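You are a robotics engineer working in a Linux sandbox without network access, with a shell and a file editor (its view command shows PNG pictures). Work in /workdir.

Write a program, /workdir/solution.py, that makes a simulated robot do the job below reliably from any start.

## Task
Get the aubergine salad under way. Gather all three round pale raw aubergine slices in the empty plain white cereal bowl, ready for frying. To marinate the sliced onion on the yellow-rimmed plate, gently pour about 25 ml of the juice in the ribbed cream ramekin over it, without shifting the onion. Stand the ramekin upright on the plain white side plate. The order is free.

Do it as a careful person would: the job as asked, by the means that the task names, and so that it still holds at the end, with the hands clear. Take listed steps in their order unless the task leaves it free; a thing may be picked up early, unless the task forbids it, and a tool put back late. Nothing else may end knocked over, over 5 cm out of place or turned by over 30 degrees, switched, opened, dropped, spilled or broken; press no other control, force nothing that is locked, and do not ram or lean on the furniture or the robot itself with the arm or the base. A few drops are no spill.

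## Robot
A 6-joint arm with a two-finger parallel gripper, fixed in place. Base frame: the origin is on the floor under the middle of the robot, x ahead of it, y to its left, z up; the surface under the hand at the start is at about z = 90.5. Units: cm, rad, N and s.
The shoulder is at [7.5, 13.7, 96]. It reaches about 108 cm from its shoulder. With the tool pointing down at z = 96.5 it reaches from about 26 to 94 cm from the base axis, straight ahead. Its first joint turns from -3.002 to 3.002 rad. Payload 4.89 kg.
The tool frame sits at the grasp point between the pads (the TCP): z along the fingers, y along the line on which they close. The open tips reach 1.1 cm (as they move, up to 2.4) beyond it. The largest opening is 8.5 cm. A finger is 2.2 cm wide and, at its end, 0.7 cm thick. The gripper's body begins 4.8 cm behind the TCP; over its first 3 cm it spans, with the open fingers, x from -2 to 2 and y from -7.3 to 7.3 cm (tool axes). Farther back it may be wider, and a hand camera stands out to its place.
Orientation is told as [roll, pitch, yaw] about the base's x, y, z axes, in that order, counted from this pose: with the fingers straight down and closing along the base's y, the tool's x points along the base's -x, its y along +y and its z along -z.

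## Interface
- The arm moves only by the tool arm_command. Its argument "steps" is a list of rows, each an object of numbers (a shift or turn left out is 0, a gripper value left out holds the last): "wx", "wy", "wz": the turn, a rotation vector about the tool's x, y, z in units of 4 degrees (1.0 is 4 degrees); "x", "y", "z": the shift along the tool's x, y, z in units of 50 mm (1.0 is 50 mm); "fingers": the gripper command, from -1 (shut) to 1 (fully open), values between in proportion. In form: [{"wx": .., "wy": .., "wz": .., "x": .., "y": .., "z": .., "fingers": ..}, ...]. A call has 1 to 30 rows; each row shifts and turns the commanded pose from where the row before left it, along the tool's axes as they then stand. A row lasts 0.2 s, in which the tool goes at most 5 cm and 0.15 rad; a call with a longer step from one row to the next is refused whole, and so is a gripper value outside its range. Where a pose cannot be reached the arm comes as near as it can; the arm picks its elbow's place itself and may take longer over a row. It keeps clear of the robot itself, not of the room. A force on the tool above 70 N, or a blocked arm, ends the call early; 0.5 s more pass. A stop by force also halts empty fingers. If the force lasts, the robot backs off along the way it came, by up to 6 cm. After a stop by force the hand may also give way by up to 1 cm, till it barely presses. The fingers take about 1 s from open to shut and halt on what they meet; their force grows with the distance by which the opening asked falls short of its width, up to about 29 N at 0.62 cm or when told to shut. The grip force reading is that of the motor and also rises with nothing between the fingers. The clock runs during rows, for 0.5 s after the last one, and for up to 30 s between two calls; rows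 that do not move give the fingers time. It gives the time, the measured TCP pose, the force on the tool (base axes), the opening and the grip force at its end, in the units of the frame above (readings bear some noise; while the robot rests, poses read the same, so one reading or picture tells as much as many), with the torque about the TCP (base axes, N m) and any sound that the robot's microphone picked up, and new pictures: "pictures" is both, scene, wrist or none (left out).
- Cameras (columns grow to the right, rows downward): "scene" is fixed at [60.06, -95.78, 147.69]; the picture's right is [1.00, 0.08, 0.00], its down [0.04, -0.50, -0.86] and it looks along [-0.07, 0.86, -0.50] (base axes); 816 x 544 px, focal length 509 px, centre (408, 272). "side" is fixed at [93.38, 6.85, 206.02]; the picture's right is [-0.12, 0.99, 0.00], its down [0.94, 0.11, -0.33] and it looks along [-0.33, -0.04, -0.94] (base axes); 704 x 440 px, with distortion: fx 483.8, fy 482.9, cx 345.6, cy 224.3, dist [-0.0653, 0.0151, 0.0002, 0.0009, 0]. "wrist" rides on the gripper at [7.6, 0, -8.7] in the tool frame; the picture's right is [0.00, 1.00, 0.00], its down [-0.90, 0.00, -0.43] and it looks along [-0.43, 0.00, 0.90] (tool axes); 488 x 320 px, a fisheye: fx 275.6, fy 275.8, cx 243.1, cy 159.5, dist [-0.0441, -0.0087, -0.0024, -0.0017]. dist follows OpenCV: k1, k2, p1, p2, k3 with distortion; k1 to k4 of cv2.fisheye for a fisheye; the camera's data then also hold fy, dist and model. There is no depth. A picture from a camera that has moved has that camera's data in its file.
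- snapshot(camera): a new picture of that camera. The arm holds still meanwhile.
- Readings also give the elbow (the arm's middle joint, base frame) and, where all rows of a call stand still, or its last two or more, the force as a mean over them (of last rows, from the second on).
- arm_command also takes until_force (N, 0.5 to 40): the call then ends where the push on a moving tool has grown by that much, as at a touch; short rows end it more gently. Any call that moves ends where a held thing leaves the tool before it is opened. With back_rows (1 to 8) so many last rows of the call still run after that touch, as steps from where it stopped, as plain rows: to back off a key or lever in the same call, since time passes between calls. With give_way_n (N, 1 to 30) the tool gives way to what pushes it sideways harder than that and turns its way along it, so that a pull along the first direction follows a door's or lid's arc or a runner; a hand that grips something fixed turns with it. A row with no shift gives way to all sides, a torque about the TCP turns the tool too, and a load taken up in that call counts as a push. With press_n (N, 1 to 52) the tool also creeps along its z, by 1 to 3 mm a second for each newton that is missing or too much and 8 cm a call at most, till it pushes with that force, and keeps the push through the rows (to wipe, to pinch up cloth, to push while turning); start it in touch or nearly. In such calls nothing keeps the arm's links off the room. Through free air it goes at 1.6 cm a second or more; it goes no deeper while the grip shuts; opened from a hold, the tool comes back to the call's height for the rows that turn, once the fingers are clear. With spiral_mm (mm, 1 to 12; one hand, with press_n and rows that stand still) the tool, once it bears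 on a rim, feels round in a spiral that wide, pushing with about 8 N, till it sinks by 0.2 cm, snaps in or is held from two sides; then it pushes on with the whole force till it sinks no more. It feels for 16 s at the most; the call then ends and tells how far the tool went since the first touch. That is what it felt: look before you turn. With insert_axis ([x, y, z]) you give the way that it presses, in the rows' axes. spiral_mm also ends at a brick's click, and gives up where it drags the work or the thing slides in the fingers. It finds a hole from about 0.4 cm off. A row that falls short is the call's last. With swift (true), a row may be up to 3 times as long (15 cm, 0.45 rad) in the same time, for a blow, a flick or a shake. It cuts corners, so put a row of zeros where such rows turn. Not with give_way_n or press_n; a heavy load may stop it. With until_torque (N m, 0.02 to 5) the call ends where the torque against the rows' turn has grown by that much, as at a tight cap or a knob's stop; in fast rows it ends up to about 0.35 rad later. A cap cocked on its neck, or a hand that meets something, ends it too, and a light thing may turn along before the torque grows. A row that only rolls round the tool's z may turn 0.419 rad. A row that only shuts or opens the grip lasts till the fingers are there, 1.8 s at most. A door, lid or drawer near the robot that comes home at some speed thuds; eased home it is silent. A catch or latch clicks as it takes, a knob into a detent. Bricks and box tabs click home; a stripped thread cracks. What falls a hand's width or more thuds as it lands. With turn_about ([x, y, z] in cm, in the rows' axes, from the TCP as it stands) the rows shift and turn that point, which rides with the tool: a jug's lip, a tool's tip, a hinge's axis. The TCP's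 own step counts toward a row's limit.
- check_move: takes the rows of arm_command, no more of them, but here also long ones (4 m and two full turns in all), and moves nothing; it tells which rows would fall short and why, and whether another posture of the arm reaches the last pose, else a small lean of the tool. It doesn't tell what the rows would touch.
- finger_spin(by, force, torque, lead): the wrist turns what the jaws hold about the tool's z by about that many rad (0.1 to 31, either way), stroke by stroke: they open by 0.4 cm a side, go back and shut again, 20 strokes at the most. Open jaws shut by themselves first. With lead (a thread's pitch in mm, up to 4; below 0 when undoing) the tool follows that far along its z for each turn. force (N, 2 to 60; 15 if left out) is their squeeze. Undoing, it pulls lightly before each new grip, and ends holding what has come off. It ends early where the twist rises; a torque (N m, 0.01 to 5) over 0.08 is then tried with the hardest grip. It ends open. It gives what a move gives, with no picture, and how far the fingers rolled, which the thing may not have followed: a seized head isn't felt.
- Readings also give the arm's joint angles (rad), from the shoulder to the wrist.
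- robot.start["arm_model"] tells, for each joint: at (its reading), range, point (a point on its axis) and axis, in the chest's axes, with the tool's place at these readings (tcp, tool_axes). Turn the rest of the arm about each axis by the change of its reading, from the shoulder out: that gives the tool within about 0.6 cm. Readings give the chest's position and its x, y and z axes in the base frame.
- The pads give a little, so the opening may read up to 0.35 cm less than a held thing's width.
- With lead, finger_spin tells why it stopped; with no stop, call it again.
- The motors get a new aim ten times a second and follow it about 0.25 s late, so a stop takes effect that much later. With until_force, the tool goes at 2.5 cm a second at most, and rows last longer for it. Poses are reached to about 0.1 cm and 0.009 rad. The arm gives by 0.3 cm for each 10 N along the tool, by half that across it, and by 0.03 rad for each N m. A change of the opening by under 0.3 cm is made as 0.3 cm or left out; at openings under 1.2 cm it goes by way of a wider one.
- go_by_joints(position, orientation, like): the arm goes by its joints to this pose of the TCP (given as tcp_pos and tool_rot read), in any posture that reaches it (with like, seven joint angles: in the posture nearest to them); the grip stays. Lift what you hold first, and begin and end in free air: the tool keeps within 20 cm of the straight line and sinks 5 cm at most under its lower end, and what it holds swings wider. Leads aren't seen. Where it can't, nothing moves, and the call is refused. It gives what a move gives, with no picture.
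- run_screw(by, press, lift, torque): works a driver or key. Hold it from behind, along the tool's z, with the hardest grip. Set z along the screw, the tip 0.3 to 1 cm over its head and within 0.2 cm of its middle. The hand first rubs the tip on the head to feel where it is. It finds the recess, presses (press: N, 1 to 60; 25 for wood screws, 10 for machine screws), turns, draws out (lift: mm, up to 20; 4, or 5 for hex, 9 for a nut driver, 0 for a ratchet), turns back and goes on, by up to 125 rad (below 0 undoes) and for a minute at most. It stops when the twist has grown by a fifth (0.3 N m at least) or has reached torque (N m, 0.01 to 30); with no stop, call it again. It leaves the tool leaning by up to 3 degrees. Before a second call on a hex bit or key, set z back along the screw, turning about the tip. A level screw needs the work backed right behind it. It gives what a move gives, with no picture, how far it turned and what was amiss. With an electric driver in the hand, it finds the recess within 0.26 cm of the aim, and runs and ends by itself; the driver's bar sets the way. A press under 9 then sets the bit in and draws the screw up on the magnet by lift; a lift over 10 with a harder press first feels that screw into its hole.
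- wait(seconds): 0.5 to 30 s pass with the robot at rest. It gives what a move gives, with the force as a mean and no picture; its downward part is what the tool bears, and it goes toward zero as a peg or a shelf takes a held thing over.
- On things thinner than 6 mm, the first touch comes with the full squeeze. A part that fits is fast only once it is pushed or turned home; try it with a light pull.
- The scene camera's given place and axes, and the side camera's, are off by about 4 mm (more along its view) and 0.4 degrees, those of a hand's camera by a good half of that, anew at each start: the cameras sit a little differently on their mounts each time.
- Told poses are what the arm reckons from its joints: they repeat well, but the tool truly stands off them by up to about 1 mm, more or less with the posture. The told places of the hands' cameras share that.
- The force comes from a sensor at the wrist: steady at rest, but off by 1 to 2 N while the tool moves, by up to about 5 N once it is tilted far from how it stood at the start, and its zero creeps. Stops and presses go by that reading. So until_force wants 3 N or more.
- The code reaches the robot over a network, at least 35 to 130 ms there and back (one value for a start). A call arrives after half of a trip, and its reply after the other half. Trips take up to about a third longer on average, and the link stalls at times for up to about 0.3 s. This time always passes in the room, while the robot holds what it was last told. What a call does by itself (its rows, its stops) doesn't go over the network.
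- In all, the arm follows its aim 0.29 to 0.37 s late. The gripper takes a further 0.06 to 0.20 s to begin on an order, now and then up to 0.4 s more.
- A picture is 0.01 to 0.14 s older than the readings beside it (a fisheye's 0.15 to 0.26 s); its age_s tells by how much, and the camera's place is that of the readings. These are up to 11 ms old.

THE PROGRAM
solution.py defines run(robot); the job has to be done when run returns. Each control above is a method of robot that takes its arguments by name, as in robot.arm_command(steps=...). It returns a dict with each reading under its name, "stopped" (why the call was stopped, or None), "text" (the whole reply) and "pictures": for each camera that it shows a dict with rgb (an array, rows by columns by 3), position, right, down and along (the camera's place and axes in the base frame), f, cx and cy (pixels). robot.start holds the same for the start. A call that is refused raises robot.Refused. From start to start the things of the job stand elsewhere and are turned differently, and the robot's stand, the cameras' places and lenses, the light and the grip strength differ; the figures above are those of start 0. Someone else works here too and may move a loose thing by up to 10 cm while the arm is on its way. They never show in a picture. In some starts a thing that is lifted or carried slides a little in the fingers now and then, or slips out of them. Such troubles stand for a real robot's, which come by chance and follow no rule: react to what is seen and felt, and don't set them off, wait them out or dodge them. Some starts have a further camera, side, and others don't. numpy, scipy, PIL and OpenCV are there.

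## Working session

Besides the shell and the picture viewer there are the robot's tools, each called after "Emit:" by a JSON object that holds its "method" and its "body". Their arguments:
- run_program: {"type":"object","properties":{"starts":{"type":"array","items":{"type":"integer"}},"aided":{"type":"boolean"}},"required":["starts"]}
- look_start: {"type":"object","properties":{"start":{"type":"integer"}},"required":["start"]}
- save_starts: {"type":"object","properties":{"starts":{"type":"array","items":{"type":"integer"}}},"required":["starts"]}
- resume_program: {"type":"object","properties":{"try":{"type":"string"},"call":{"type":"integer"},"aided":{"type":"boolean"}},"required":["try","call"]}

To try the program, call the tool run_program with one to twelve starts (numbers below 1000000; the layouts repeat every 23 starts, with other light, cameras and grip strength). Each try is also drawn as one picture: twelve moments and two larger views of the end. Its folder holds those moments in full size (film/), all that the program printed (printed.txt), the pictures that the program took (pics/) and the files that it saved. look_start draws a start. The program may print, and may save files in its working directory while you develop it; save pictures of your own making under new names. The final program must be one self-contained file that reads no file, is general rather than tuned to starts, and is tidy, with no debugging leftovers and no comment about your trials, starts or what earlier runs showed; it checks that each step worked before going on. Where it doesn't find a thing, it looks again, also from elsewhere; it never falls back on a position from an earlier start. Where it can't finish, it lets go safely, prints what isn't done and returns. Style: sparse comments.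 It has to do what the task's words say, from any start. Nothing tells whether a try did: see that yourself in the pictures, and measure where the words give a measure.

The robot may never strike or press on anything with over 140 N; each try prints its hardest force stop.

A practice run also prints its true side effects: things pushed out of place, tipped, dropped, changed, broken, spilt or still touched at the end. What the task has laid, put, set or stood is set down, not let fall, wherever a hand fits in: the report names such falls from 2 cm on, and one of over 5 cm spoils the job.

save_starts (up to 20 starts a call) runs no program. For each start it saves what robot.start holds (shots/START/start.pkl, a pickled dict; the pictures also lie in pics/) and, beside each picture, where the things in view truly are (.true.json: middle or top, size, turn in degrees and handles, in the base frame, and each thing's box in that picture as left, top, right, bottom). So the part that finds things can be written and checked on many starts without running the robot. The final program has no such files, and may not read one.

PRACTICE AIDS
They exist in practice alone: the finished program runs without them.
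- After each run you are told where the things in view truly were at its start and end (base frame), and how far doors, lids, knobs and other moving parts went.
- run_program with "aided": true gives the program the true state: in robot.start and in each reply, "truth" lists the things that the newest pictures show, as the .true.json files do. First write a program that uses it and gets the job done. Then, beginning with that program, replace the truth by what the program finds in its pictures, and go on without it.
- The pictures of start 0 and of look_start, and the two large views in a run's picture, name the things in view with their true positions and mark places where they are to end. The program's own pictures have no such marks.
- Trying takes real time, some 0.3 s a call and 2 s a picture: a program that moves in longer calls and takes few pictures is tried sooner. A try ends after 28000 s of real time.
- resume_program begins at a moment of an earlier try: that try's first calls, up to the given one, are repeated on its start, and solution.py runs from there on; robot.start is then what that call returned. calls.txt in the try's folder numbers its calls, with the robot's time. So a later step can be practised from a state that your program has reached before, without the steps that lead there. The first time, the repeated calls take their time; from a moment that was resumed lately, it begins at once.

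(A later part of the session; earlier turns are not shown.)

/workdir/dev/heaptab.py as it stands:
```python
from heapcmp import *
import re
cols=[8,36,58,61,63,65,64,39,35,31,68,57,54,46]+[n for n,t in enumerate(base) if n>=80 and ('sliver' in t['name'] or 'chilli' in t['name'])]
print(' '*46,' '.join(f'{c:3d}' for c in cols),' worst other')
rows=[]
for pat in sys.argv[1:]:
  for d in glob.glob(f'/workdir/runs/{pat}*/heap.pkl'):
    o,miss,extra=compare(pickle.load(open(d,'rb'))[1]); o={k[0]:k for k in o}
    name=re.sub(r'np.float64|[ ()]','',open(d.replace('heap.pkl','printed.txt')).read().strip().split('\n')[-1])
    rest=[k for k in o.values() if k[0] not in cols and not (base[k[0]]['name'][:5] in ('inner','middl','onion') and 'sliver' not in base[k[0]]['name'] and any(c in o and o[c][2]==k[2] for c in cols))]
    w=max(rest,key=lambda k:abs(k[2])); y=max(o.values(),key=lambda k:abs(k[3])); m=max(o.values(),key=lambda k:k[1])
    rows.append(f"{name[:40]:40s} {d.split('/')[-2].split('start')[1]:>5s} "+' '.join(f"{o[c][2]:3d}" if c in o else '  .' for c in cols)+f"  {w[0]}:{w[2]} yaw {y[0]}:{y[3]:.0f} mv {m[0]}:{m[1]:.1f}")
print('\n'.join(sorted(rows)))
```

Emit:
{"method": "run_program", "body": {"starts": [23,24,25,26,27,28,29,30,31,32,33,34], "aided": true}}

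```text
start 23: the program crashed; ended at 131 s after 99 calls; force stops 0; side effects: none; picture: runs/032_start23/film.png
truly, at the start (base frame, cm): raw aubergine slice middle [46.2, 21.0, 90.8], turned 56.0 degrees; cereal bowl middle [52.8, 42.7, 93.9], turned -66.0 degrees; raw aubergine slice middle [64.9, 11.7, 90.8], turned -143.0 degrees; raw aubergine slice middle [46.7, 6.7, 90.8], turned -112.0 degrees; ramekin middle [58.5, 21.8, 92.8], turned 179.0 degrees; yellow-rimmed plate middle [82.8, 2.8, 91.8], turned -90.0 degrees; side plate middle [54.1, -40.0, 91.5], turned 138.0 degrees
truly, at the end (base frame, cm): raw aubergine slice middle [46.2, 21.0, 90.8], turned 56.0 degrees; cereal bowl middle [52.8, 42.7, 93.9], turned -66.0 degrees; raw aubergine slice middle [64.9, 11.7, 90.8], turned -143.0 degrees; raw aubergine slice middle [46.7, 6.7, 90.8], turned -112.0 degrees; ramekin middle [58.8, 21.6, 92.8], turned -177.0 degrees; yellow-rimmed plate middle [82.8, 2.8, 91.8], turned -90.0 degrees; side plate middle [54.1, -40.0, 91.5], turned 138.0 degrees; tongs middle [83.6, -32.6, 92.0], turned -2.0 degrees; teaspoon middle [80.0, -26.5, 91.2], turned 3.0 degrees; serving spoon middle [83.0, -21.0, 91.6], turned 0.0 degrees; outer onion layer middle [78.5, -2.1, 91.5], turned 126.0 degrees; inner onion layer middle [80.5, -1.4, 92.0], turned 44.0 degrees; onion heart middle [77.3, 0.1, 92.0], turned -50.0 degrees; inner onion layer middle [77.5, 0.2, 91.9], turned -50.0 degrees; middle onion layer middle [80.5, -1.0, 92.0], turned 44.0 degrees; middle onion layer middle [77.8, 0.2, 91.9], turned -50.0 degrees
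The ramekin slid in the fingers; taking it anew.
Traceback (most recent call last):
  File "solution.py", line 1027, in run
    _run(_Spy(robot))
    ~~~~^^^^^^^^^^^^^
  File "solution.py", line 1072, in _run
    scan(robot, arm, plate)
    ~~~~^^^^^^^^^^^^^^^^^^^
  File "solution.py", line 1053, in scan
    arm.move(at(plate + [-25, -55], 125), turn([0, 1, 0], 0.6) @ DOWN)
    ~~~~~~~~^^^^^^^^^^^^^^^^^^^^^^^^^^^^^^^^^^^^^^^^^^^^^^^^^^^^^^^^^^
  File "solution.py", line 481, in move
    raise Unfinished(stopped or f'{np.round(tcp)} is out of reach')
<run_path>.Unfinished: [ 58. -52. 125.] is out of reach

start 24: the program crashed; ended at 144 s after 96 calls; force stops 0; side effects: none; picture: runs/032_start24/film.png
truly, at the start (base frame, cm): raw aubergine slice middle [54.2, 20.2, 90.8], turned -61.0 degrees; cereal bowl middle [62.0, 41.8, 93.9], turned -75.0 degrees; raw aubergine slice middle [43.9, 29.5, 90.8], turned 87.0 degrees; raw aubergine slice middle [39.6, 15.6, 90.8], turned 34.0 degrees; ramekin middle [43.1, 4.1, 92.8], turned 27.0 degrees; yellow-rimmed plate middle [77.8, 2.8, 91.8], turned -90.0 degrees; side plate middle [49.7, -24.1, 91.5], turned 100.0 degrees
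truly, at the end (base frame, cm): raw aubergine slice middle [54.2, 20.2, 90.8], turned -61.0 degrees; cereal bowl middle [62.0, 41.8, 93.9], turned -75.0 degrees; raw aubergine slice middle [43.9, 29.5, 90.8], turned 87.0 degrees; raw aubergine slice middle [39.6, 15.6, 90.8], turned 34.0 degrees; ramekin middle [43.0, 4.0, 92.8], turned 25.0 degrees; yellow-rimmed plate middle [77.8, 2.8, 91.8], turned -90.0 degrees; side plate middle [49.7, -24.1, 91.5], turned 100.0 degrees; tongs middle [78.7, -32.6, 92.0], turned -2.0 degrees; teaspoon middle [75.0, -26.5, 91.2], turned 3.0 degrees; serving spoon middle [78.0, -21.0, 91.6], turned 0.0 degrees
Traceback (most recent call last):
  File "solution.py", line 1027, in run
    _run(_Spy(robot))
    ~~~~^^^^^^^^^^^^^
  File "solution.py", line 1072, in _run
    scan(robot, arm, plate)
    ~~~~^^^^^^^^^^^^^^^^^^^
  File "solution.py", line 1053, in scan
    arm.move(at(plate + [-25, -55], 125), turn([0, 1, 0], 0.6) @ DOWN)
    ~~~~~~~~^^^^^^^^^^^^^^^^^^^^^^^^^^^^^^^^^^^^^^^^^^^^^^^^^^^^^^^^^^
  File "solution.py", line 481, in move
    raise Unfinished(stopped or f'{np.round(tcp)} is out of reach')
<run_path>.Unfinished: [ 53. -52. 125.] is out of reach

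start 25: the program crashed; ended at 138 s after 96 calls; force stops 0; side effects: none; picture: runs/032_start25/film.png
truly, at the start (base frame, cm): raw aubergine slice middle [47.7, 7.6, 90.8], turned 119.0 degrees; cereal bowl middle [48.1, 57.0, 93.9], turned 175.0 degrees; raw aubergine slice middle [55.8, 11.5, 90.8], turned -129.0 degrees; raw aubergine slice middle [44.9, 32.0, 90.8], turned -30.0 degrees; ramekin middle [63.3, -6.8, 92.8], turned -105.0 degrees; yellow-rimmed plate middle [82.8, 2.8, 91.8], turned -90.0 degrees; side plate middle [53.8, -28.6, 91.5], turned 113.0 degrees; fried aubergine slice middle [79.7, 20.5, 93.4], turned -90.0 degrees; outer onion layer middle [78.1, 3.9, 92.0], turned 100.0 degrees; fried aubergine slice middle [79.0, 21.6, 92.3], turned -44.0 degrees; fried aubergine slice middle [79.0, 20.3, 92.0], turned -73.0 degrees; fried aubergine slice middle [80.1, 18.9, 92.5], turned -46.0 degrees; red onion piece middle [79.3, 5.5, 92.1], turned -123.0 degrees; fried aubergine strip middle [79.4, 24.8, 93.2], turned -106.0 degrees; fried aubergine slice middle [81.2, 20.5, 93.6], turned 170.0 degrees; inner onion layer middle [79.9, 6.7, 92.1], turned -48.0 degrees
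truly, at the end (base frame, cm): raw aubergine slice middle [47.7, 7.6, 90.8], turned 119.0 degrees; cereal bowl middle [48.1, 57.0, 93.9], turned 175.0 degrees; raw aubergine slice middle [55.8, 11.5, 90.8], turned -129.0 degrees; raw aubergine slice middle [44.9, 32.0, 90.8], turned -30.0 degrees; ramekin middle [63.4, -6.8, 92.8], turned -104.0 degrees; yellow-rimmed plate middle [82.8, 2.8, 91.8], turned -90.0 degrees; side plate middle [53.8, -28.6, 91.5], turned 113.0 degrees; tongs middle [83.6, -32.6, 92.0], turned -2.0 degrees; teaspoon middle [80.0, -26.5, 91.2], turned 3.0 degrees; serving spoon middle [83.0, -21.0, 91.6], turned 0.0 degrees; outer onion layer middle [78.6, -2.1, 91.5], turned 126.0 degrees; onion heart middle [80.5, -1.7, 92.0], turned 42.0 degrees; onion heart middle [77.2, 0.1, 92.0], turned -49.0 degrees; inner onion layer middle [80.5, -1.3, 92.1], turned 42.0 degrees; inner onion layer middle [77.5, 0.1, 92.0], turned -49.0 degrees
Traceback (most recent call last):
  File "solution.py", line 1027, in run
    _run(_Spy(robot))
    ~~~~^^^^^^^^^^^^^
  File "solution.py", line 1072, in _run
    scan(robot, arm, plate)
    ~~~~^^^^^^^^^^^^^^^^^^^
  File "solution.py", line 1053, in scan
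    arm.move(at(plate + [-25, -55], 125), turn([0, 1, 0], 0.6) @ DOWN)
    ~~~~~~~~^^^^^^^^^^^^^^^^^^^^^^^^^^^^^^^^^^^^^^^^^^^^^^^^^^^^^^^^^^
  File "solution.py", line 481, in move
    raise Unfinished(stopped or f'{np.round(tcp)} is out of reach')
<run_path>.Unfinished: [ 58. -52. 125.] is out of reach

start 26: the program crashed; ended at 115 s after 79 calls; force stops 0; side effects: none; picture: runs/032_start26/film.png
truly, at the start (base frame, cm): raw aubergine slice middle [39.6, 28.0, 90.8], turned 49.0 degrees; cereal bowl middle [57.9, 41.4, 93.9], turned -72.0 degrees; raw aubergine slice middle [58.1, 4.4, 90.8], turned 160.0 degrees; raw aubergine slice middle [42.8, 16.9, 90.8], turned 163.0 degrees; ramekin middle [45.0, 0.4, 92.8], turned 151.0 degrees; yellow-rimmed plate middle [77.8, 2.8, 91.8], turned -90.0 degrees; side plate middle [49.2, -35.6, 91.5], turned 8.0 degrees; tongs middle [78.6, -32.6, 92.0], turned -2.0 degrees; teaspoon middle [75.0, -26.5, 91.2], turned 3.0 degrees
truly, at the end (base frame, cm): raw aubergine slice middle [39.6, 28.0, 90.8], turned 49.0 degrees; cereal bowl middle [57.9, 41.4, 93.9], turned -72.0 degrees; raw aubergine slice middle [58.1, 4.4, 90.8], turned 160.0 degrees; raw aubergine slice middle [42.8, 16.9, 90.8], turned 163.0 degrees; ramekin middle [45.1, 0.2, 92.8], turned 152.0 degrees; yellow-rimmed plate middle [77.8, 2.8, 91.8], turned -90.0 degrees; side plate middle [49.2, -35.6, 91.5], turned 8.0 degrees; tongs middle [78.6, -32.6, 92.0], turned -2.0 degrees; teaspoon middle [75.0, -26.5, 91.2], turned 3.0 degrees; serving spoon middle [78.0, -21.0, 91.6], turned 0.0 degrees
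Traceback (most recent call last):
  File "solution.py", line 1027, in run
    _run(_Spy(robot))
    ~~~~^^^^^^^^^^^^^
  File "solution.py", line 1072, in _run
    scan(robot, arm, plate)
    ~~~~^^^^^^^^^^^^^^^^^^^
  File "solution.py", line 1053, in scan
    arm.move(at(plate + [-25, -55], 125), turn([0, 1, 0], 0.6) @ DOWN)
    ~~~~~~~~^^^^^^^^^^^^^^^^^^^^^^^^^^^^^^^^^^^^^^^^^^^^^^^^^^^^^^^^^^
  File "solution.py", line 481, in move
    raise Unfinished(stopped or f'{np.round(tcp)} is out of reach')
<run_path>.Unfinished: [ 53. -52. 125.] is out of reach

start 27: the program crashed; ended at 113 s after 79 calls; force stops 0; side effects: none; picture: runs/032_start27/film.png
truly, at the start (base frame, cm): raw aubergine slice middle [60.6, 12.9, 90.8], turned -79.0 degrees; cereal bowl middle [58.7, 35.8, 93.9], turned 4.0 degrees; raw aubergine slice middle [44.4, 6.0, 90.8], turned 2.0 degrees; raw aubergine slice middle [62.5, 21.8, 90.8], turned 124.0 degrees; ramekin middle [55.4, 2.2, 92.8], turned -38.0 degrees; yellow-rimmed plate middle [82.8, 2.8, 91.8], turned -90.0 degrees; side plate middle [49.8, -33.0, 91.5], turned -94.0 degrees
truly, at the end (base frame, cm): raw aubergine slice middle [60.6, 12.9, 90.8], turned -79.0 degrees; cereal bowl middle [58.7, 35.8, 93.9], turned 4.0 degrees; raw aubergine slice middle [44.4, 6.0, 90.8], turned 2.0 degrees; raw aubergine slice middle [62.5, 21.8, 90.8], turned 124.0 degrees; ramekin middle [55.5, 2.2, 92.8], turned -37.0 degrees; yellow-rimmed plate middle [82.8, 2.8, 91.8], turned -90.0 degrees; side plate middle [49.8, -33.0, 91.5], turned -94.0 degrees; tongs middle [83.7, -32.6, 92.0], turned -2.0 degrees; teaspoon middle [80.0, -26.5, 91.2], turned 3.0 degrees; serving spoon middle [83.0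, -21.0, 91.6], turned 0.0 degrees; outer onion layer middle [78.6, -2.0, 91.5], turned 126.0 degrees; onion heart middle [80.5, -1.7, 92.0], turned 42.0 degrees; inner onion layer middle [80.5, -1.3, 92.1], turned 42.0 degrees; onion heart middle [77.2, 0.1, 92.0], turned -49.0 degrees; inner onion layer middle [77.5, 0.2, 92.0], turned -49.0 degrees; middle onion layer middle [80.5, -1.0, 92.1], turned 42.0 degrees
Traceback (most recent call last):
  File "solution.py", line 1027, in run
    _run(_Spy(robot))
    ~~~~^^^^^^^^^^^^^
  File "solution.py", line 1072, in _run
    scan(robot, arm, plate)
    ~~~~^^^^^^^^^^^^^^^^^^^
  File "solution.py", line 1053, in scan
    arm.move(at(plate + [-25, -55], 125), turn([0, 1, 0], 0.6) @ DOWN)
    ~~~~~~~~^^^^^^^^^^^^^^^^^^^^^^^^^^^^^^^^^^^^^^^^^^^^^^^^^^^^^^^^^^
  File "solution.py", line 481, in move
    raise Unfinished(stopped or f'{np.round(tcp)} is out of reach')
<run_path>.Unfinished: [ 58. -52. 125.] is out of reach

start 28: the program crashed; ended at 138 s after 96 calls; force stops 0; side effects: none; picture: runs/032_start28/film.png
truly, at the start (base frame, cm): raw aubergine slice middle [62.9, 24.1, 90.8], turned -105.0 degrees; cereal bowl middle [55.7, 46.8, 93.9], turned -86.0 degrees; raw aubergine slice middle [51.5, 28.6, 90.8], turned 65.0 degrees; raw aubergine slice middle [51.3, 13.1, 90.8], turned -41.0 degrees; ramekin middle [57.3, -0.1, 92.8], turned 116.0 degrees; yellow-rimmed plate middle [82.8, 2.8, 91.8], turned -90.0 degrees; side plate middle [52.8, -36.8, 91.5], turned -74.0 degrees
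truly, at the end (base frame, cm): raw aubergine slice middle [62.9, 24.1, 90.8], turned -105.0 degrees; cereal bowl middle [55.7, 46.8, 93.9], turned -86.0 degrees; raw aubergine slice middle [51.5, 28.6, 90.8], turned 65.0 degrees; raw aubergine slice middle [51.3, 13.1, 90.8], turned -41.0 degrees; ramekin middle [57.4, -0.1, 92.8], turned 116.0 degrees; yellow-rimmed plate middle [82.8, 2.8, 91.8], turned -90.0 degrees; side plate middle [52.8, -36.8, 91.5], turned -74.0 degrees; tongs middle [83.6, -32.6, 92.0], turned -2.0 degrees; teaspoon middle [80.0, -26.5, 91.2], turned 3.0 degrees; serving spoon middle [83.0, -21.0, 91.6], turned 0.0 degrees; outer onion layer middle [78.6, -2.1, 91.5], turned 126.0 degrees; onion heart middle [80.5, -1.7, 92.0], turned 43.0 degrees; inner onion layer middle [80.5, -1.3, 92.1], turned 43.0 degrees; onion heart middle [77.2, 0.2, 92.0], turned -49.0 degrees
Traceback (most recent call last):
  File "solution.py", line 1027, in run
    _run(_Spy(robot))
    ~~~~^^^^^^^^^^^^^
  File "solution.py", line 1072, in _run
    scan(robot, arm, plate)
    ~~~~^^^^^^^^^^^^^^^^^^^
  File "solution.py", line 1053, in scan
    arm.move(at(plate + [-25, -55], 125), turn([0, 1, 0], 0.6) @ DOWN)
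    ~~~~~~~~^^^^^^^^^^^^^^^^^^^^^^^^^^^^^^^^^^^^^^^^^^^^^^^^^^^^^^^^^^
  File "solution.py", line 481, in move
    raise Unfinished(stopped or f'{np.round(tcp)} is out of reach')
<run_path>.Unfinished: [ 58. -52. 125.] is out of reach

start 29: the program crashed; ended at 171 s after 116 calls; force stops 0; side effects: none; picture: runs/032_start29/film.png
truly, at the start (base frame, cm): raw aubergine slice middle [60.1, 22.4, 90.8], turned 72.0 degrees; cereal bowl middle [52.6, 43.8, 93.9], turned 160.0 degrees; raw aubergine slice middle [67.4, 23.3, 90.8], turned -2.0 degrees; raw aubergine slice middle [45.5, 23.0, 90.8], turned -70.0 degrees; ramekin middle [58.5, 0.2, 92.8], turned 2.0 degrees; yellow-rimmed plate middle [82.8, -2.2, 91.8], turned -90.0 degrees; side plate middle [55.7, -20.6, 91.5], turned -88.0 degrees
truly, at the end (base frame, cm): raw aubergine slice middle [60.1, 22.4, 90.8], turned 72.0 degrees; cereal bowl middle [52.6, 43.8, 93.9], turned 160.0 degrees; raw aubergine slice middle [67.4, 23.3, 90.8], turned -2.0 degrees; raw aubergine slice middle [45.5, 23.0, 90.8], turned -70.0 degrees; ramekin middle [58.3, -0.3, 92.8], turned -3.0 degrees; yellow-rimmed plate middle [82.8, -2.2, 91.8], turned -90.0 degrees; side plate middle [55.7, -20.6, 91.5], turned -88.0 degrees; tongs middle [83.6, -37.6, 92.0], turned -2.0 degrees; teaspoon middle [80.0, -31.5, 91.2], turned 3.0 degrees; serving spoon middle [83.0, -26.0, 91.6], turned 0.0 degrees; outer onion layer middle [78.6, -7.1, 91.5], turned 126.0 degrees; onion heart middle [80.5, -6.7, 92.0], turned 42.0 degrees; inner onion layer middle [80.5, -6.3, 92.1], turned 42.0 degrees; onion heart middle [77.2, -4.9, 92.0], turned -49.0 degrees; inner onion layer middle [77.5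, -4.8, 92.0], turned -49.0 degrees; middle onion layer middle [80.5, -6.0, 92.1], turned 42.0 degrees
The ramekin slid in the fingers; taking it anew.
Traceback (most recent call last):
  File "solution.py", line 1027, in run
    _run(_Spy(robot))
    ~~~~^^^^^^^^^^^^^
  File "solution.py", line 1072, in _run
    scan(robot, arm, plate)
    ~~~~^^^^^^^^^^^^^^^^^^^
  File "solution.py", line 1053, in scan
    arm.move(at(plate + [-25, -55], 125), turn([0, 1, 0], 0.6) @ DOWN)
    ~~~~~~~~^^^^^^^^^^^^^^^^^^^^^^^^^^^^^^^^^^^^^^^^^^^^^^^^^^^^^^^^^^
  File "solution.py", line 481, in move
    raise Unfinished(stopped or f'{np.round(tcp)} is out of reach')
<run_path>.Unfinished: [ 58. -57. 125.] is out of reach

start 30: the program crashed; ended at 107 s after 79 calls; force stops 0; side effects: none; picture: runs/032_start30/film.png
truly, at the start (base frame, cm): raw aubergine slice middle [60.6, 24.3, 90.8], turned -64.0 degrees; cereal bowl middle [58.3, 46.6, 93.9], turned 172.0 degrees; raw aubergine slice middle [45.0, 25.1, 90.8], turned -100.0 degrees; raw aubergine slice middle [48.3, 33.5, 90.8], turned -95.0 degrees; ramekin middle [52.0, 9.2, 92.8], turned -151.0 degrees; yellow-rimmed plate middle [77.8, 7.8, 91.8], turned -90.0 degrees; side plate middle [51.5, -35.3, 91.5], turned 165.0 degrees
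truly, at the end (base frame, cm): raw aubergine slice middle [60.6, 24.3, 90.8], turned -64.0 degrees; cereal bowl middle [58.3, 46.6, 93.9], turned 172.0 degrees; raw aubergine slice middle [45.0, 25.1, 90.8], turned -100.0 degrees; raw aubergine slice middle [48.3, 33.5, 90.8], turned -95.0 degrees; ramekin middle [52.0, 9.1, 92.8], turned -155.0 degrees; yellow-rimmed plate middle [77.8, 7.8, 91.8], turned -90.0 degrees; side plate middle [51.5, -35.3, 91.5], turned 165.0 degrees; tongs middle [78.6, -27.6, 92.0], turned -2.0 degrees; teaspoon middle [75.0, -21.5, 91.2], turned 3.0 degrees
Traceback (most recent call last):
  File "solution.py", line 1027, in run
    _run(_Spy(robot))
    ~~~~^^^^^^^^^^^^^
  File "solution.py", line 1072, in _run
    scan(robot, arm, plate)
    ~~~~^^^^^^^^^^^^^^^^^^^
  File "solution.py", line 1053, in scan
    arm.move(at(plate + [-25, -55], 125), turn([0, 1, 0], 0.6) @ DOWN)
    ~~~~~~~~^^^^^^^^^^^^^^^^^^^^^^^^^^^^^^^^^^^^^^^^^^^^^^^^^^^^^^^^^^
  File "solution.py", line 481, in move
    raise Unfinished(stopped or f'{np.round(tcp)} is out of reach')
<run_path>.Unfinished: [ 53. -47. 125.] is out of reach

start 31: the program crashed; ended at 229 s after 156 calls; force stops 0; side effects: none; picture: runs/032_start31/film.png
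truly, at the start (base frame, cm): raw aubergine slice middle [49.2, 35.3, 90.8], turned 42.0 degrees; cereal bowl middle [65.9, 43.9, 93.9], turned 47.0 degrees; raw aubergine slice middle [46.1, 0.0, 90.8], turned 142.0 degrees; raw aubergine slice middle [48.3, 11.2, 90.8], turned 17.0 degrees; ramekin middle [59.2, -1.6, 92.8], turned -122.0 degrees; yellow-rimmed plate middle [82.8, 2.8, 91.8], turned -90.0 degrees; side plate middle [56.9, -38.0, 91.5], turned 167.0 degrees
truly, at the end (base frame, cm): raw aubergine slice middle [49.2, 35.3, 90.8], turned 42.0 degrees; cereal bowl middle [65.9, 43.9, 93.9], turned 47.0 degrees; raw aubergine slice middle [46.1, 0.0, 90.8], turned 142.0 degrees; raw aubergine slice middle [48.3, 11.2, 90.8], turned 17.0 degrees; ramekin middle [58.9, -1.5, 92.8], turned -131.0 degrees; yellow-rimmed plate middle [82.8, 2.8, 91.8], turned -90.0 degrees; side plate middle [56.9, -38.0, 91.5], turned 167.0 degrees; tongs middle [83.7, -32.6, 92.0], turned -2.0 degrees; teaspoon middle [80.0, -26.5, 91.2], turned 3.0 degrees; serving spoon middle [83.0, -21.0, 91.6], turned 0.0 degrees; outer onion layer middle [78.6, -2.0, 91.5], turned 126.0 degrees; inner onion layer middle [80.5, -1.3, 92.1], turned 42.0 degrees; onion heart middle [77.2, 0.1, 92.0], turned -49.0 degrees; inner onion layer middle [77.5, 0.2, 92.0], turned -49.0 degrees; middle onion layer middle [80.5, -1.0, 92.1], turned 42.0 degrees; middle onion layer middle [77.7, 0.2, 91.9], turned -49.0 degrees
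The ramekin slid in the fingers; taking it anew.
The ramekin slid in the fingers; taking it anew.
The ramekin slid in the fingers; taking it anew.
Traceback (most recent call last):
  File "solution.py", line 1027, in run
    _run(_Spy(robot))
    ~~~~^^^^^^^^^^^^^
  File "solution.py", line 1072, in _run
    scan(robot, arm, plate)
    ~~~~^^^^^^^^^^^^^^^^^^^
  File "solution.py", line 1053, in scan
    arm.move(at(plate + [-25, -55], 125), turn([0, 1, 0], 0.6) @ DOWN)
    ~~~~~~~~^^^^^^^^^^^^^^^^^^^^^^^^^^^^^^^^^^^^^^^^^^^^^^^^^^^^^^^^^^
  File "solution.py", line 481, in move
    raise Unfinished(stopped or f'{np.round(tcp)} is out of reach')
<run_path>.Unfinished: [ 58. -52. 125.] is out of reach

start 32: the program crashed; ended at 151 s after 96 calls; force stops 0; side effects: none; picture: runs/032_start32/film.png
truly, at the start (base frame, cm): raw aubergine slice middle [40.9, 29.3, 90.8], turned 76.0 degrees; cereal bowl middle [45.2, 45.4, 93.9], turned -8.0 degrees; raw aubergine slice middle [57.3, 18.7, 90.8], turned 101.0 degrees; raw aubergine slice middle [59.7, 39.8, 90.8], turned -63.0 degrees; ramekin middle [45.3, 5.8, 92.8], turned 48.0 degrees; yellow-rimmed plate middle [77.8, 7.8, 91.8], turned -90.0 degrees; side plate middle [50.5, -27.4, 91.5], turned 84.0 degrees
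truly, at the end (base frame, cm): raw aubergine slice middle [40.9, 29.3, 90.8], turned 76.0 degrees; cereal bowl middle [45.2, 45.4, 93.9], turned -8.0 degrees; raw aubergine slice middle [57.3, 18.7, 90.8], turned 101.0 degrees; raw aubergine slice middle [59.7, 39.8, 90.8], turned -63.0 degrees; ramekin middle [45.2, 5.6, 92.8], turned 54.0 degrees; yellow-rimmed plate middle [77.8, 7.8, 91.8], turned -90.0 degrees; side plate middle [50.5, -27.4, 91.5], turned 84.0 degrees; tongs middle [78.6, -27.6, 92.0], turned -2.0 degrees; teaspoon middle [75.0, -21.5, 91.2], turned 3.0 degrees
Traceback (most recent call last):
  File "solution.py", line 1027, in run
    _run(_Spy(robot))
    ~~~~^^^^^^^^^^^^^
  File "solution.py", line 1072, in _run
    scan(robot, arm, plate)
    ~~~~^^^^^^^^^^^^^^^^^^^
  File "solution.py", line 1053, in scan
    arm.move(at(plate + [-25, -55], 125), turn([0, 1, 0], 0.6) @ DOWN)
    ~~~~~~~~^^^^^^^^^^^^^^^^^^^^^^^^^^^^^^^^^^^^^^^^^^^^^^^^^^^^^^^^^^
  File "solution.py", line 481, in move
    raise Unfinished(stopped or f'{np.round(tcp)} is out of reach')
<run_path>.Unfinished: [ 53. -47. 125.] is out of reach

start 33: the program crashed; ended at 151 s after 96 calls; force stops 0; side effects: none; picture: runs/032_start33/film.png
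truly, at the start (base frame, cm): raw aubergine slice middle [54.6, 16.8, 90.8], turned 175.0 degrees; cereal bowl middle [47.1, 44.0, 93.9], turned 132.0 degrees; raw aubergine slice middle [50.2, 8.8, 90.8], turned -133.0 degrees; raw aubergine slice middle [43.8, 18.1, 90.8], turned 120.0 degrees; ramekin middle [47.2, -19.2, 92.8], turned -80.0 degrees; yellow-rimmed plate middle [77.8, -2.2, 91.8], turned -90.0 degrees; side plate middle [50.2, -38.4, 91.5], turned 167.0 degrees; outer onion layer middle [72.0, -3.3, 91.5], turned -35.0 degrees; outer onion layer middle [73.0, -4.8, 91.9], turned -48.0 degrees; outer onion layer middle [73.1, -1.1, 92.0], turned 100.0 degrees; middle onion layer middle [75.4, -6.0, 92.1], turned 41.0 degrees; outer onion layer middle [75.4, -5.7, 92.1], turned 41.0 degrees; red onion piece middle [74.3, 0.5, 92.1], turned -123.0 degrees; inner onion layer middle [76.2, -2.5, 92.8], turned -64.0 degrees; onion heart middle [74.6, 1.6, 92.0], turned -48.0 degrees; middle onion layer middle [76.5, -2.6, 92.8], turned -64.0 degrees
truly, at the end (base frame, cm): raw aubergine slice middle [54.6, 16.8, 90.8], turned 175.0 degrees; cereal bowl middle [47.1, 44.0, 93.9], turned 132.0 degrees; raw aubergine slice middle [50.2, 8.8, 90.8], turned -133.0 degrees; raw aubergine slice middle [43.8, 18.1, 90.8], turned 120.0 degrees; ramekin middle [47.2, -19.1, 92.8], turned -82.0 degrees; yellow-rimmed plate middle [77.8, -2.2, 91.8], turned -90.0 degrees; side plate middle [50.2, -38.4, 91.5], turned 167.0 degrees; tongs middle [78.6, -37.6, 92.0], turned -2.0 degrees; teaspoon middle [75.0, -31.5, 91.2], turned 3.0 degrees; serving spoon middle [78.0, -26.0, 91.6], turned 0.0 degrees
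Traceback (most recent call last):
  File "solution.py", line 1027, in run
    _run(_Spy(robot))
    ~~~~^^^^^^^^^^^^^
  File "solution.py", line 1072, in _run
    scan(robot, arm, plate)
    ~~~~^^^^^^^^^^^^^^^^^^^
  File "solution.py", line 1053, in scan
    arm.move(at(plate + [-25, -55], 125), turn([0, 1, 0], 0.6) @ DOWN)
    ~~~~~~~~^^^^^^^^^^^^^^^^^^^^^^^^^^^^^^^^^^^^^^^^^^^^^^^^^^^^^^^^^^
  File "solution.py", line 481, in move
    raise Unfinished(stopped or f'{np.round(tcp)} is out of reach')
<run_path>.Unfinished: [ 53. -57. 125.] is out of reach

start 34: the program crashed; ended at 145 s after 96 calls; force stops 0; side effects: none; picture: runs/032_start34/film.png
truly, at the start (base frame, cm): raw aubergine slice middle [60.6, 9.7, 90.8], turned -133.0 degrees; cereal bowl middle [56.4, 40.2, 93.9], turned -92.0 degrees; raw aubergine slice middle [61.4, 22.6, 90.8], turned 11.0 degrees; raw aubergine slice middle [46.3, 25.0, 90.8], turned -85.0 degrees; ramekin middle [43.9, 1.3, 92.8], turned 64.0 degrees; yellow-rimmed plate middle [77.8, 2.8, 91.8], turned -90.0 degrees; side plate middle [46.9, -24.2, 91.5], turned 129.0 degrees; onion heart middle [72.2, 0.1, 92.0], turned -48.0 degrees; inner onion layer middle [72.5, 0.1, 92.0], turned -48.0 degrees; middle onion layer middle [72.7, 0.1, 91.9], turned -48.0 degrees; outer onion layer middle [72.0, 1.7, 91.5], turned -35.0 degrees; outer onion layer middle [73.0, 0.2, 91.9], turned -48.0 degrees; outer onion layer middle [73.1, 3.9, 92.0], turned 100.0 degrees; middle onion layer middle [73.3, 3.9, 92.0], turned 100.0 degrees; outer onion layer middle [73.6, -2.1, 91.5], turned 126.0 degrees; onion heart middle [75.9, 2.5, 92.8], turned -64.0 degrees
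truly, at the end (base frame, cm): raw aubergine slice middle [60.6, 9.7, 90.8], turned -133.0 degrees; cereal bowl middle [56.4, 40.2, 93.9], turned -92.0 degrees; raw aubergine slice middle [61.4, 22.6, 90.8], turned 11.0 degrees; raw aubergine slice middle [46.3, 25.0, 90.8], turned -85.0 degrees; ramekin middle [44.0, 1.3, 92.8], turned 68.0 degrees; yellow-rimmed plate middle [77.8, 2.8, 91.8], turned -90.0 degrees; side plate middle [46.9, -24.2, 91.5], turned 129.0 degrees; tongs middle [78.6, -32.6, 92.0], turned -2.0 degrees; teaspoon middle [75.0, -26.5, 91.2], turned 3.0 degrees; serving spoon middle [78.0, -21.0, 91.6], turned 0.0 degrees
Traceback (most recent call last):
  File "solution.py", line 1027, in run
    _run(_Spy(robot))
    ~~~~^^^^^^^^^^^^^
  File "solution.py", line 1072, in _run
    scan(robot, arm, plate)
    ~~~~^^^^^^^^^^^^^^^^^^^
  File "solution.py", line 1053, in scan
    arm.move(at(plate + [-25, -55], 125), turn([0, 1, 0], 0.6) @ DOWN)
    ~~~~~~~~^^^^^^^^^^^^^^^^^^^^^^^^^^^^^^^^^^^^^^^^^^^^^^^^^^^^^^^^^^
  File "solution.py", line 481, in move
    raise Unfinished(stopped or f'{np.round(tcp)} is out of reach')
<run_path>.Unfinished: [ 53. -52. 125.] is out of reach
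```

```bash
cd /workdir/dev && python3 heaptab.py 032
```

```text
                                                 8  36  58  61  63  65  64  39  35  31  68  57  54  46  82  91  95  96 102  worst other
```

```bash
cd /workdir; ls; ls src dev; wc -l src/*.py; cat build.sh
```

```text
build.sh
dev
pics
runs
shots
solution.py
src
start0
dev:
a.png
a12.png
b.png
base.py
bowlfeat.npy
cam.py
cands.pkl
data.py
e1.py
e2.py
e3.py
e4.py
gripstat.py
heap0.pkl
heapcmp.py
heapdiff.py
heaps.py
heaptab.py
hook.py
layouts.py
lib.py
mont.py
o6.txt
o7.txt
onion.py
pick.py
prof.py
scan.py
scene0.png
showlog.py
side0.png
side1.png
solution_027.py
src_008
src_024
summ.py
t1.py
t10.py
t11.py
t12.py
t13.py
t14.py
t15.py
t16.py
t17.py
t18.py
t19.py
t2.py
t20.py
t3.py
t4.py
t5.py
t6.py
t7.py
t8.py
t9.py
v.py
wrist0.png
wrist1.png
x1.py
x10.py
x11.py
x12.py
x2.py
x3.py
x4.py
x5.py
x6.py
x7.py
x8.py
x9.py

src:
a_head.py
b_view.py
c_find.py
d_cup.py
e_arm.py
f_job.py
   66 src/a_head.py
  128 src/b_view.py
  106 src/c_find.py
  124 src/d_cup.py
   94 src/e_arm.py
  459 src/f_job.py
  977 total
#!/bin/sh
cd /workdir
if [ "$1" = dev ]; then cat src/*.py dev/hook.py > solution.py; else cat src/*.py | grep -v '# DEV$' > solution.py; fi
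python3 -c "import ast;ast.parse(open('solution.py').read())" && wc -l solution.py
```

```bash
cd /workdir; cat src/a_head.py src/b_view.py src/c_find.py
```

```text
"""Aubergine slices into the bowl, 25 ml of juice over the onion, the ramekin onto the side plate."""
import copy
from collections import namedtuple

import cv2
import numpy as np
from scipy.ndimage import gaussian_filter1d, map_coordinates, maximum_filter
from scipy.optimize import brentq, least_squares
from scipy.spatial.transform import Rotation

DOWN = np.diag([-1.0, 1.0, -1.0])
UP = np.array([0.0, 0.0, 1.0])
COUNTER = 90.5
AREA = ((25.0, 105.0), (-70.0, 80.0))
REACH = 90.0
OPEN = 8.5
PORTION = 25.0

Dish = namedtuple('Dish', 'radius height')
DISHES = {
    'ramekin': Dish(4.47, 4.6),
    'bowl': Dish(7.45, 6.8),
    'side plate': Dish(9.95, 2.0),
    'onion plate': Dish(11.6, 2.6),
    'other dish': Dish(8.1, 4.6),
}
SLICE_COUNT = 3
SLICE_AXES = np.array([5.15, 4.13])
SLICE_THICKNESS = 0.6
Slice = namedtuple('Slice', 'xy yaw axes')


class Unfinished(Exception):
    """A step cannot be done."""


class Retry(Exception):
    """A grasp missed or the held thing is gone; the step starts over."""


def turn(axis, angle):
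    return Rotation.from_rotvec(np.asarray(axis, float) * angle).as_matrix()


def unit(v):
    return v / (np.linalg.norm(v, axis=-1, keepdims=True) + 1e-12)


def at(xy, z):
    return np.array([xy[0], xy[1], z], float)


def gap(a, b):
    return float(np.hypot(a[0] - b[0], a[1] - b[1]))


def spokes(count):
    angle = np.arange(count) * 2 * np.pi / count
    return np.stack([np.cos(angle), np.sin(angle), np.zeros(count)], -1)


def tip_reach(opening):
    """How far the finger tips stand beyond the TCP; they swing on 5.75 cm links."""
    return np.sqrt(5.75 ** 2 - (3.7 - (OPEN - opening) / 2) ** 2) - 3.3


# ---------------------------------------------------------------- pictures

class View:
    """A wrist picture with its fisheye geometry and the part that the gripper leaves free."""

    def __init__(self, picture, tcp, rot, opening, eye_error=0.0):
        self.picture, self.tcp, self.rot, self.opening = picture, tcp, rot, opening
        self.eye = np.asarray(picture['position'], float) + eye_error * rot[:, 2]
        self.axes = np.array([picture['right'], picture['down'], picture['along']], float)
        self.rgb = cv2.GaussianBlur(np.asarray(picture['rgb'], np.float32), (0, 0), 0.7)
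        self.grey = self.rgb @ np.float32([0.5, 0.4, 0.1])
        self.log_grey = 70 * np.log(self.grey + 20)
        self.free = self._free_pixels(opening)

    def project(self, points):
        pic = self.picture
        x, y, z = np.moveaxis((np.asarray(points, float) - self.eye) @ self.axes.T, -1, 0)
        r = np.hypot(x, y) + 1e-9
        angle = np.minimum(np.arctan2(r, z), 1.3)
        scale = angle * np.polyval([*pic['dist'][::-1], 1.0], angle ** 2) / r
        return np.stack([pic['f'] * x * scale + pic['cx'], pic['fy'] * y * scale + pic['cy']], -1)

    def _free_pixels(self, opening):
        y, tip = opening / 2, tip_reach(opening)
        parts = [(1.1, [(y, tip), (y + 0.75, tip), (y + 0.75, tip - 3.8), (y, tip - 3.8)]),
                 (0.7, [(y + 0.7, tip - 0.3), (y + 1.4, tip - 2.4), (y + 1.4, tip - 4.4), (y, tip - 4.4)]),
                 (1.9, [(y + 0.1, tip - 4.3), (y + 1.3, tip - 4.3), (2.2, -7.8), (0, -7.8)]),
                 (1.1, [(y + 1, tip - 4.7), (y + 3.1, tip - 4.8), (7, -7.5), (3, -7.5)]),
                 (3.0, [(0, -6.2), (4, -6.2), (4, -8), (0, -8)])]
        hand = np.zeros(self.grey.shape, np.uint8)
        for half, outline in parts:
            for side in (-1, 1):
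                corners = np.array([(x, side * a, b) for x in (-half, half) for a, b in outline])
                pixels = self.project(self.tcp + corners @ self.rot.T)
                cv2.fillConvexPoly(hand, cv2.convexHull(np.int32(np.round(pixels))), 1)
        rows, cols = hand.shape
        v, u = np.indices(hand.shape)
        free = (np.hypot(u - cols / 2, v - rows / 2) < 0.54 * cols) & (u > 1) & (v > 1)
        return np.uint8(free & (u < cols - 2) & (v < rows - 2) & (cv2.dilate(hand, np.ones((11, 11))) == 0))

    def without(self, points):
        """The same view with a held thing, given by points of its hull, blanked out."""
        other = copy.copy(self)
        other.free = self.free.copy()
        hull = cv2.convexHull(np.int32(np.round(self.project(points))))
        cv2.fillConvexPoly(other.free, hull, 0)
        cv2.polylines(other.free, [hull], True, 0, 9)
        return other

    def sees(self, pixels):
        return map_coordinates(self.free, [pixels[..., 1], pixels[..., 0]], order=0) > 0

    def colours(self, points):
        """The colours at those of the points that are in sight."""
        pixels = self.project(np.reshape(points, (-1, 3)))
        pixels = np.int32(np.round(pixels[self.sees(pixels)]))
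        return self.rgb[pixels[:, 1], pixels[:, 0]]

    def edges(self, image, points, outward, reach):
        """Near each point, the best step from bright to dark along outward: pixel, normal, height."""
        pixels = self.project(points)
        along = self.project(points + 0.02 * outward[0]) - pixels
        normal = unit(along[:, ::-1] * [1, -1])
        normal *= np.sign(np.sum(normal * (self.project(points + 0.02 * outward[1]) - pixels), 1))[:, None]
        steps = np.arange(-reach - 2, reach + 2.1, 0.5)
        line = pixels[:, None] + steps[:, None] * normal[:, None]
        profile = map_coordinates(image, [line[..., 1], line[..., 0]], order=1, mode='nearest')
        fall = -gaussian_filter1d(profile, 1.5, axis=1, order=1, mode='nearest') * 2 * self.sees(line)
        best = 3 + np.argmax((fall * (1 - 0.4 * (steps / steps[-1]) ** 2))[:, 3:-3], 1)
        a, b, c = (fall[np.arange(len(best)), best + k] for k in (-1, 0, 1))
        shift = np.clip(0.5 * (a - c) / np.minimum(a - 2 * b + c, -1e-6), -1, 1)
        found = pixels + (steps[best] + 0.5 * shift)[:, None] * normal
        return found, normal, np.where(self.sees(pixels) & (np.minimum(a, c) > 0), b, 0.0)


def ring_peaks(view, z, radius, area, count, sign=1):
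    """Middles of bright discs (dark ones with sign -1) in the plane at height z, the best first."""
    cell, width = 0.25, 0.33
    xs, ys = (np.arange(low - radius, high + radius, cell) for low, high in area)
    x, y = np.meshgrid(xs, ys, indexing='ij')
    pixels = np.float32(view.project(np.stack([x, y, np.full_like(x, z)], -1)))
    seen = np.float32(view.sees(pixels))
    plan = cv2.GaussianBlur(cv2.remap(view.log_grey, pixels, None, cv2.INTER_LINEAR), (0, 0), 1.0)
    gx, gy = np.gradient(plan)
    weight = sign * seen / (np.hypot(gx, gy) + 4.0)
    k = np.arange(-int((radius + 1) / cell), int((radius + 1) / cell) + 1) * cell
    kx, ky = np.meshgrid(k, k, indexing='ij')
    r = np.hypot(kx, ky) + 1e-6
    ring = np.exp(-0.5 * ((r - radius) / width) ** 2)
    ring /= ring.sum()

    def spread(image, kernel):
        return cv2.filter2D(np.float32(image), -1, np.float32(kernel), borderType=cv2.BORDER_CONSTANT)

    score = -spread(gx * weight, ring * kx / r) - spread(gy * weight, ring * ky / r)
    score /= np.maximum(spread(seen, ring), 0.6)
    i, j = np.nonzero((score == maximum_filter(score, int(2.5 / cell))) & (score > 0.2))
    order = np.argsort(-score[i, j])[:count]
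    return [np.array([xs[i[n]], ys[j[n]]]) for n in order]


def fit_outline(view, shape, guess, slack, reaches):
    """Fits a level closed curve to edges; gives its values, the share in sight and the share on an edge."""
    values = np.array(guess, float)
    for reach in reaches:
        points = shape(values)
        tangent = unit(np.roll(points, -1, 0) - np.roll(points, 1, 0))
        image = view.grey if reach == reaches[-1] else view.log_grey
        found, normal, height = view.edges(image, points, (tangent, np.cross(tangent, UP)), reach)
        good = height > 4
        if good.sum() < 12:
            return values, 0.0, 0.0

        def misfit(v):
            return np.sum((view.project(shape(v)) - found) * normal, 1)

        values = least_squares(lambda v: np.r_[misfit(v)[good], (v - guess) / slack], values,
                               loss='cauchy', f_scale=max(0.7, reach / 4), max_nfev=20).x
    seen = view.sees(view.project(shape(values)))
    return values, seen.mean(), np.sum(seen & good & (abs(misfit(values)) < 1.3)) / max(seen.sum(), 1)


def around(xy, reach):
    return (xy[0] - reach, xy[0] + reach), (xy[1] - reach, xy[1] + reach)


def ring_colours(view, xy, z, radii):
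    return view.colours(at(xy, z) + np.multiply.outer(radii, spokes(48)))


def yellowness(colours):
    red, green, blue = np.median(colours, 0)
    return (red + green - 2 * blue) / 2 / max((red + green + blue) / 3, 1.0)


def looks_like(view, kind, xy):
    """Tells the dishes apart by the brightness, evenness and colour of their middle, flank and brim."""
    radius, height = DISHES[kind]
    middle, flank, brim, rim = (ring_colours(view, xy, COUNTER + height, np.linspace(a, b, 5) * radius)
                                for a, b in ((0, 0.45), (0.5, 0.7), (0.78, 0.88), (0.92, 0.96)))
    if min(len(flank), len(brim), len(rim)) < 20:
        return False
    white = max(np.percentile(part.mean(1), 85) for part in (flank, brim, rim))

    def light(part):
        return np.median(part.mean(1)) / white

    def even(part):
        low, high = np.percentile(part.mean(1), [15, 85])
        return low / max(high, 1.0)

    yellow_brim = yellowness(brim) - yellowness(flank) > 0.07
    pale = -0.45 < yellowness(flank) < 0.3
    plain = light(flank) + even(flank) - max(yellowness(flank), 0)
    if kind == 'ramekin':
        if len(middle) < 20:
            return False
        red, green, _ = np.median(middle, 0)
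        return light(middle) < 0.68 and even(middle) > 0.5 and red < 1.17 * green
    if kind == 'bowl':
        # From close by, the shaded floor fills a part of the flank's ring.
        distance = np.linalg.norm(at(xy, COUNTER + height) - view.eye)
        return pale and plain > np.interp(distance, [20, 50], [0.75, 1.0]) and light(brim) > 0.5
    if kind == 'side plate':
        return pale and light(flank) > 0.72 and even(flank) > 0.6 and not yellow_brim
    if kind == 'onion plate':
        return light(brim) > 0.65 and yellow_brim
    return plain < 0.95


def find_dish(view, kind, near=None):
    """The middle of that dish's rim and how well it shows, or None; near is where it was seen last."""
    radius, height = DISHES[kind]
    area, in_sight = (AREA, 0.7) if near is None else (around(near, 12), 0.2)
    z = COUNTER + height - 0.1
    best = None
    for xy in ring_peaks(view, z, radius, area, 4):
        distance = np.linalg.norm(at(xy, z) - view.eye)
        rim = (radius + 0.002 * distance) * spokes(90)
        values, seen, sharp = fit_outline(view, lambda v: v + rim, at(xy, z), np.array([3, 3, 0.02 * distance]),
                                          (np.clip(round(300 / distance), 6, 18), 5, 3))
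        misfit = abs(values[2] - z) / (0.8 + 0.035 * (view.eye[2] - z))
        if seen < in_sight or sharp < (0.65 if kind == 'ramekin' else 0.8) or misfit > 1:
            continue
        quality = seen * sharp * (1 - 0.3 * misfit) * ((view.eye[2] - z) / distance) ** 2
        if looks_like(view, kind, values) and (best is None or quality > best[1]):
            best = values[:2], quality
    return best


def oval(values, z, count=48):
    angle = np.arange(count) * 2 * np.pi / count
    radius = values[2] + values[3] * np.cos(2 * angle) + values[4] * np.sin(2 * angle)
    return at(values, z) + radius[:, None] * spokes(count)


def find_slices(view, area=None):
    """Pale, sharp ovals of a slice's size on the dark counter; in a given area they may be shaded or part hidden."""
    radius, z = SLICE_AXES.sum() / 4, COUNTER + SLICE_THICKNESS
    area, in_sight, evenness = (AREA, 0.8, 0.55) if area is None else (area, 0.6, 0.3)
    found = []
    for xy in ring_peaks(view, z, radius, area, 14):
        inside = ring_colours(view, xy, z, np.linspace(0.2, 1.4, 4))
        outside = ring_colours(view, xy, z, [3.2, 3.5])
        if len(inside) < 60 or len(outside) < 25:
            continue
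        low, usual, high = np.percentile(inside.mean(1), [10, 40, 90])
        ground = np.median(outside.mean(1))
        if low < evenness * high or ground > 0.58 * usual or not -0.08 < yellowness(inside) < 0.5:
            continue
        distance = np.linalg.norm(at(xy, z) - view.eye)
        values, seen, sharp = fit_outline(view, lambda v: oval(v, z), [*xy, radius, 0, 0],
                                          np.array([2, 2, 0.5, 0.5, 0.5]), (max(4, round(190 / distance)), 3))
        stretch = np.hypot(values[3], values[4])
        sized = abs(values[2] / radius - 1) < 0.08 + 0.7 / (view.eye[2] - z)
        if seen < in_sight or sharp < 0.8 or not sized or not 0.1 < stretch < 0.45:
            continue
        blur = 0.012 * distance
        inner, outer = (view.colours(oval(values + [0, 0, step, 0, 0], z)).mean(1) for step in (-blur, blur))
        if min(len(inner), len(outer)) < 12 or np.median(inner) - np.median(outer) < 0.6 * (low - ground):
            continue
        if all(gap(values, other.xy) > 2 for other in found):
            found.append(Slice(values[:2], np.arctan2(values[4], values[3]) / 2,
                               2 * (values[2] + np.array([stretch, -stretch]))))
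    return found


def slice_in_fingers(view):
    """Whether pale flesh with dark skin along its near edge shows between the finger tips."""
    rays = spokes(48)[np.arange(-6, 7), None] * np.arange(1.0, 3.6, 0.06)[:, None]
    pixels = view.project(view.tcp + (rays + [0, 0, tip_reach(view.opening) - 0.5]) @ view.rot.T)
    green = map_coordinates(view.rgb[..., 1], [pixels[..., 1], pixels[..., 0]], order=1) + 15
    flesh = np.median(green[:, :10], 1)
    return np.median(flesh) > 85 and np.percentile(1 - green.min(1) / flesh, 25) > 0.28
```

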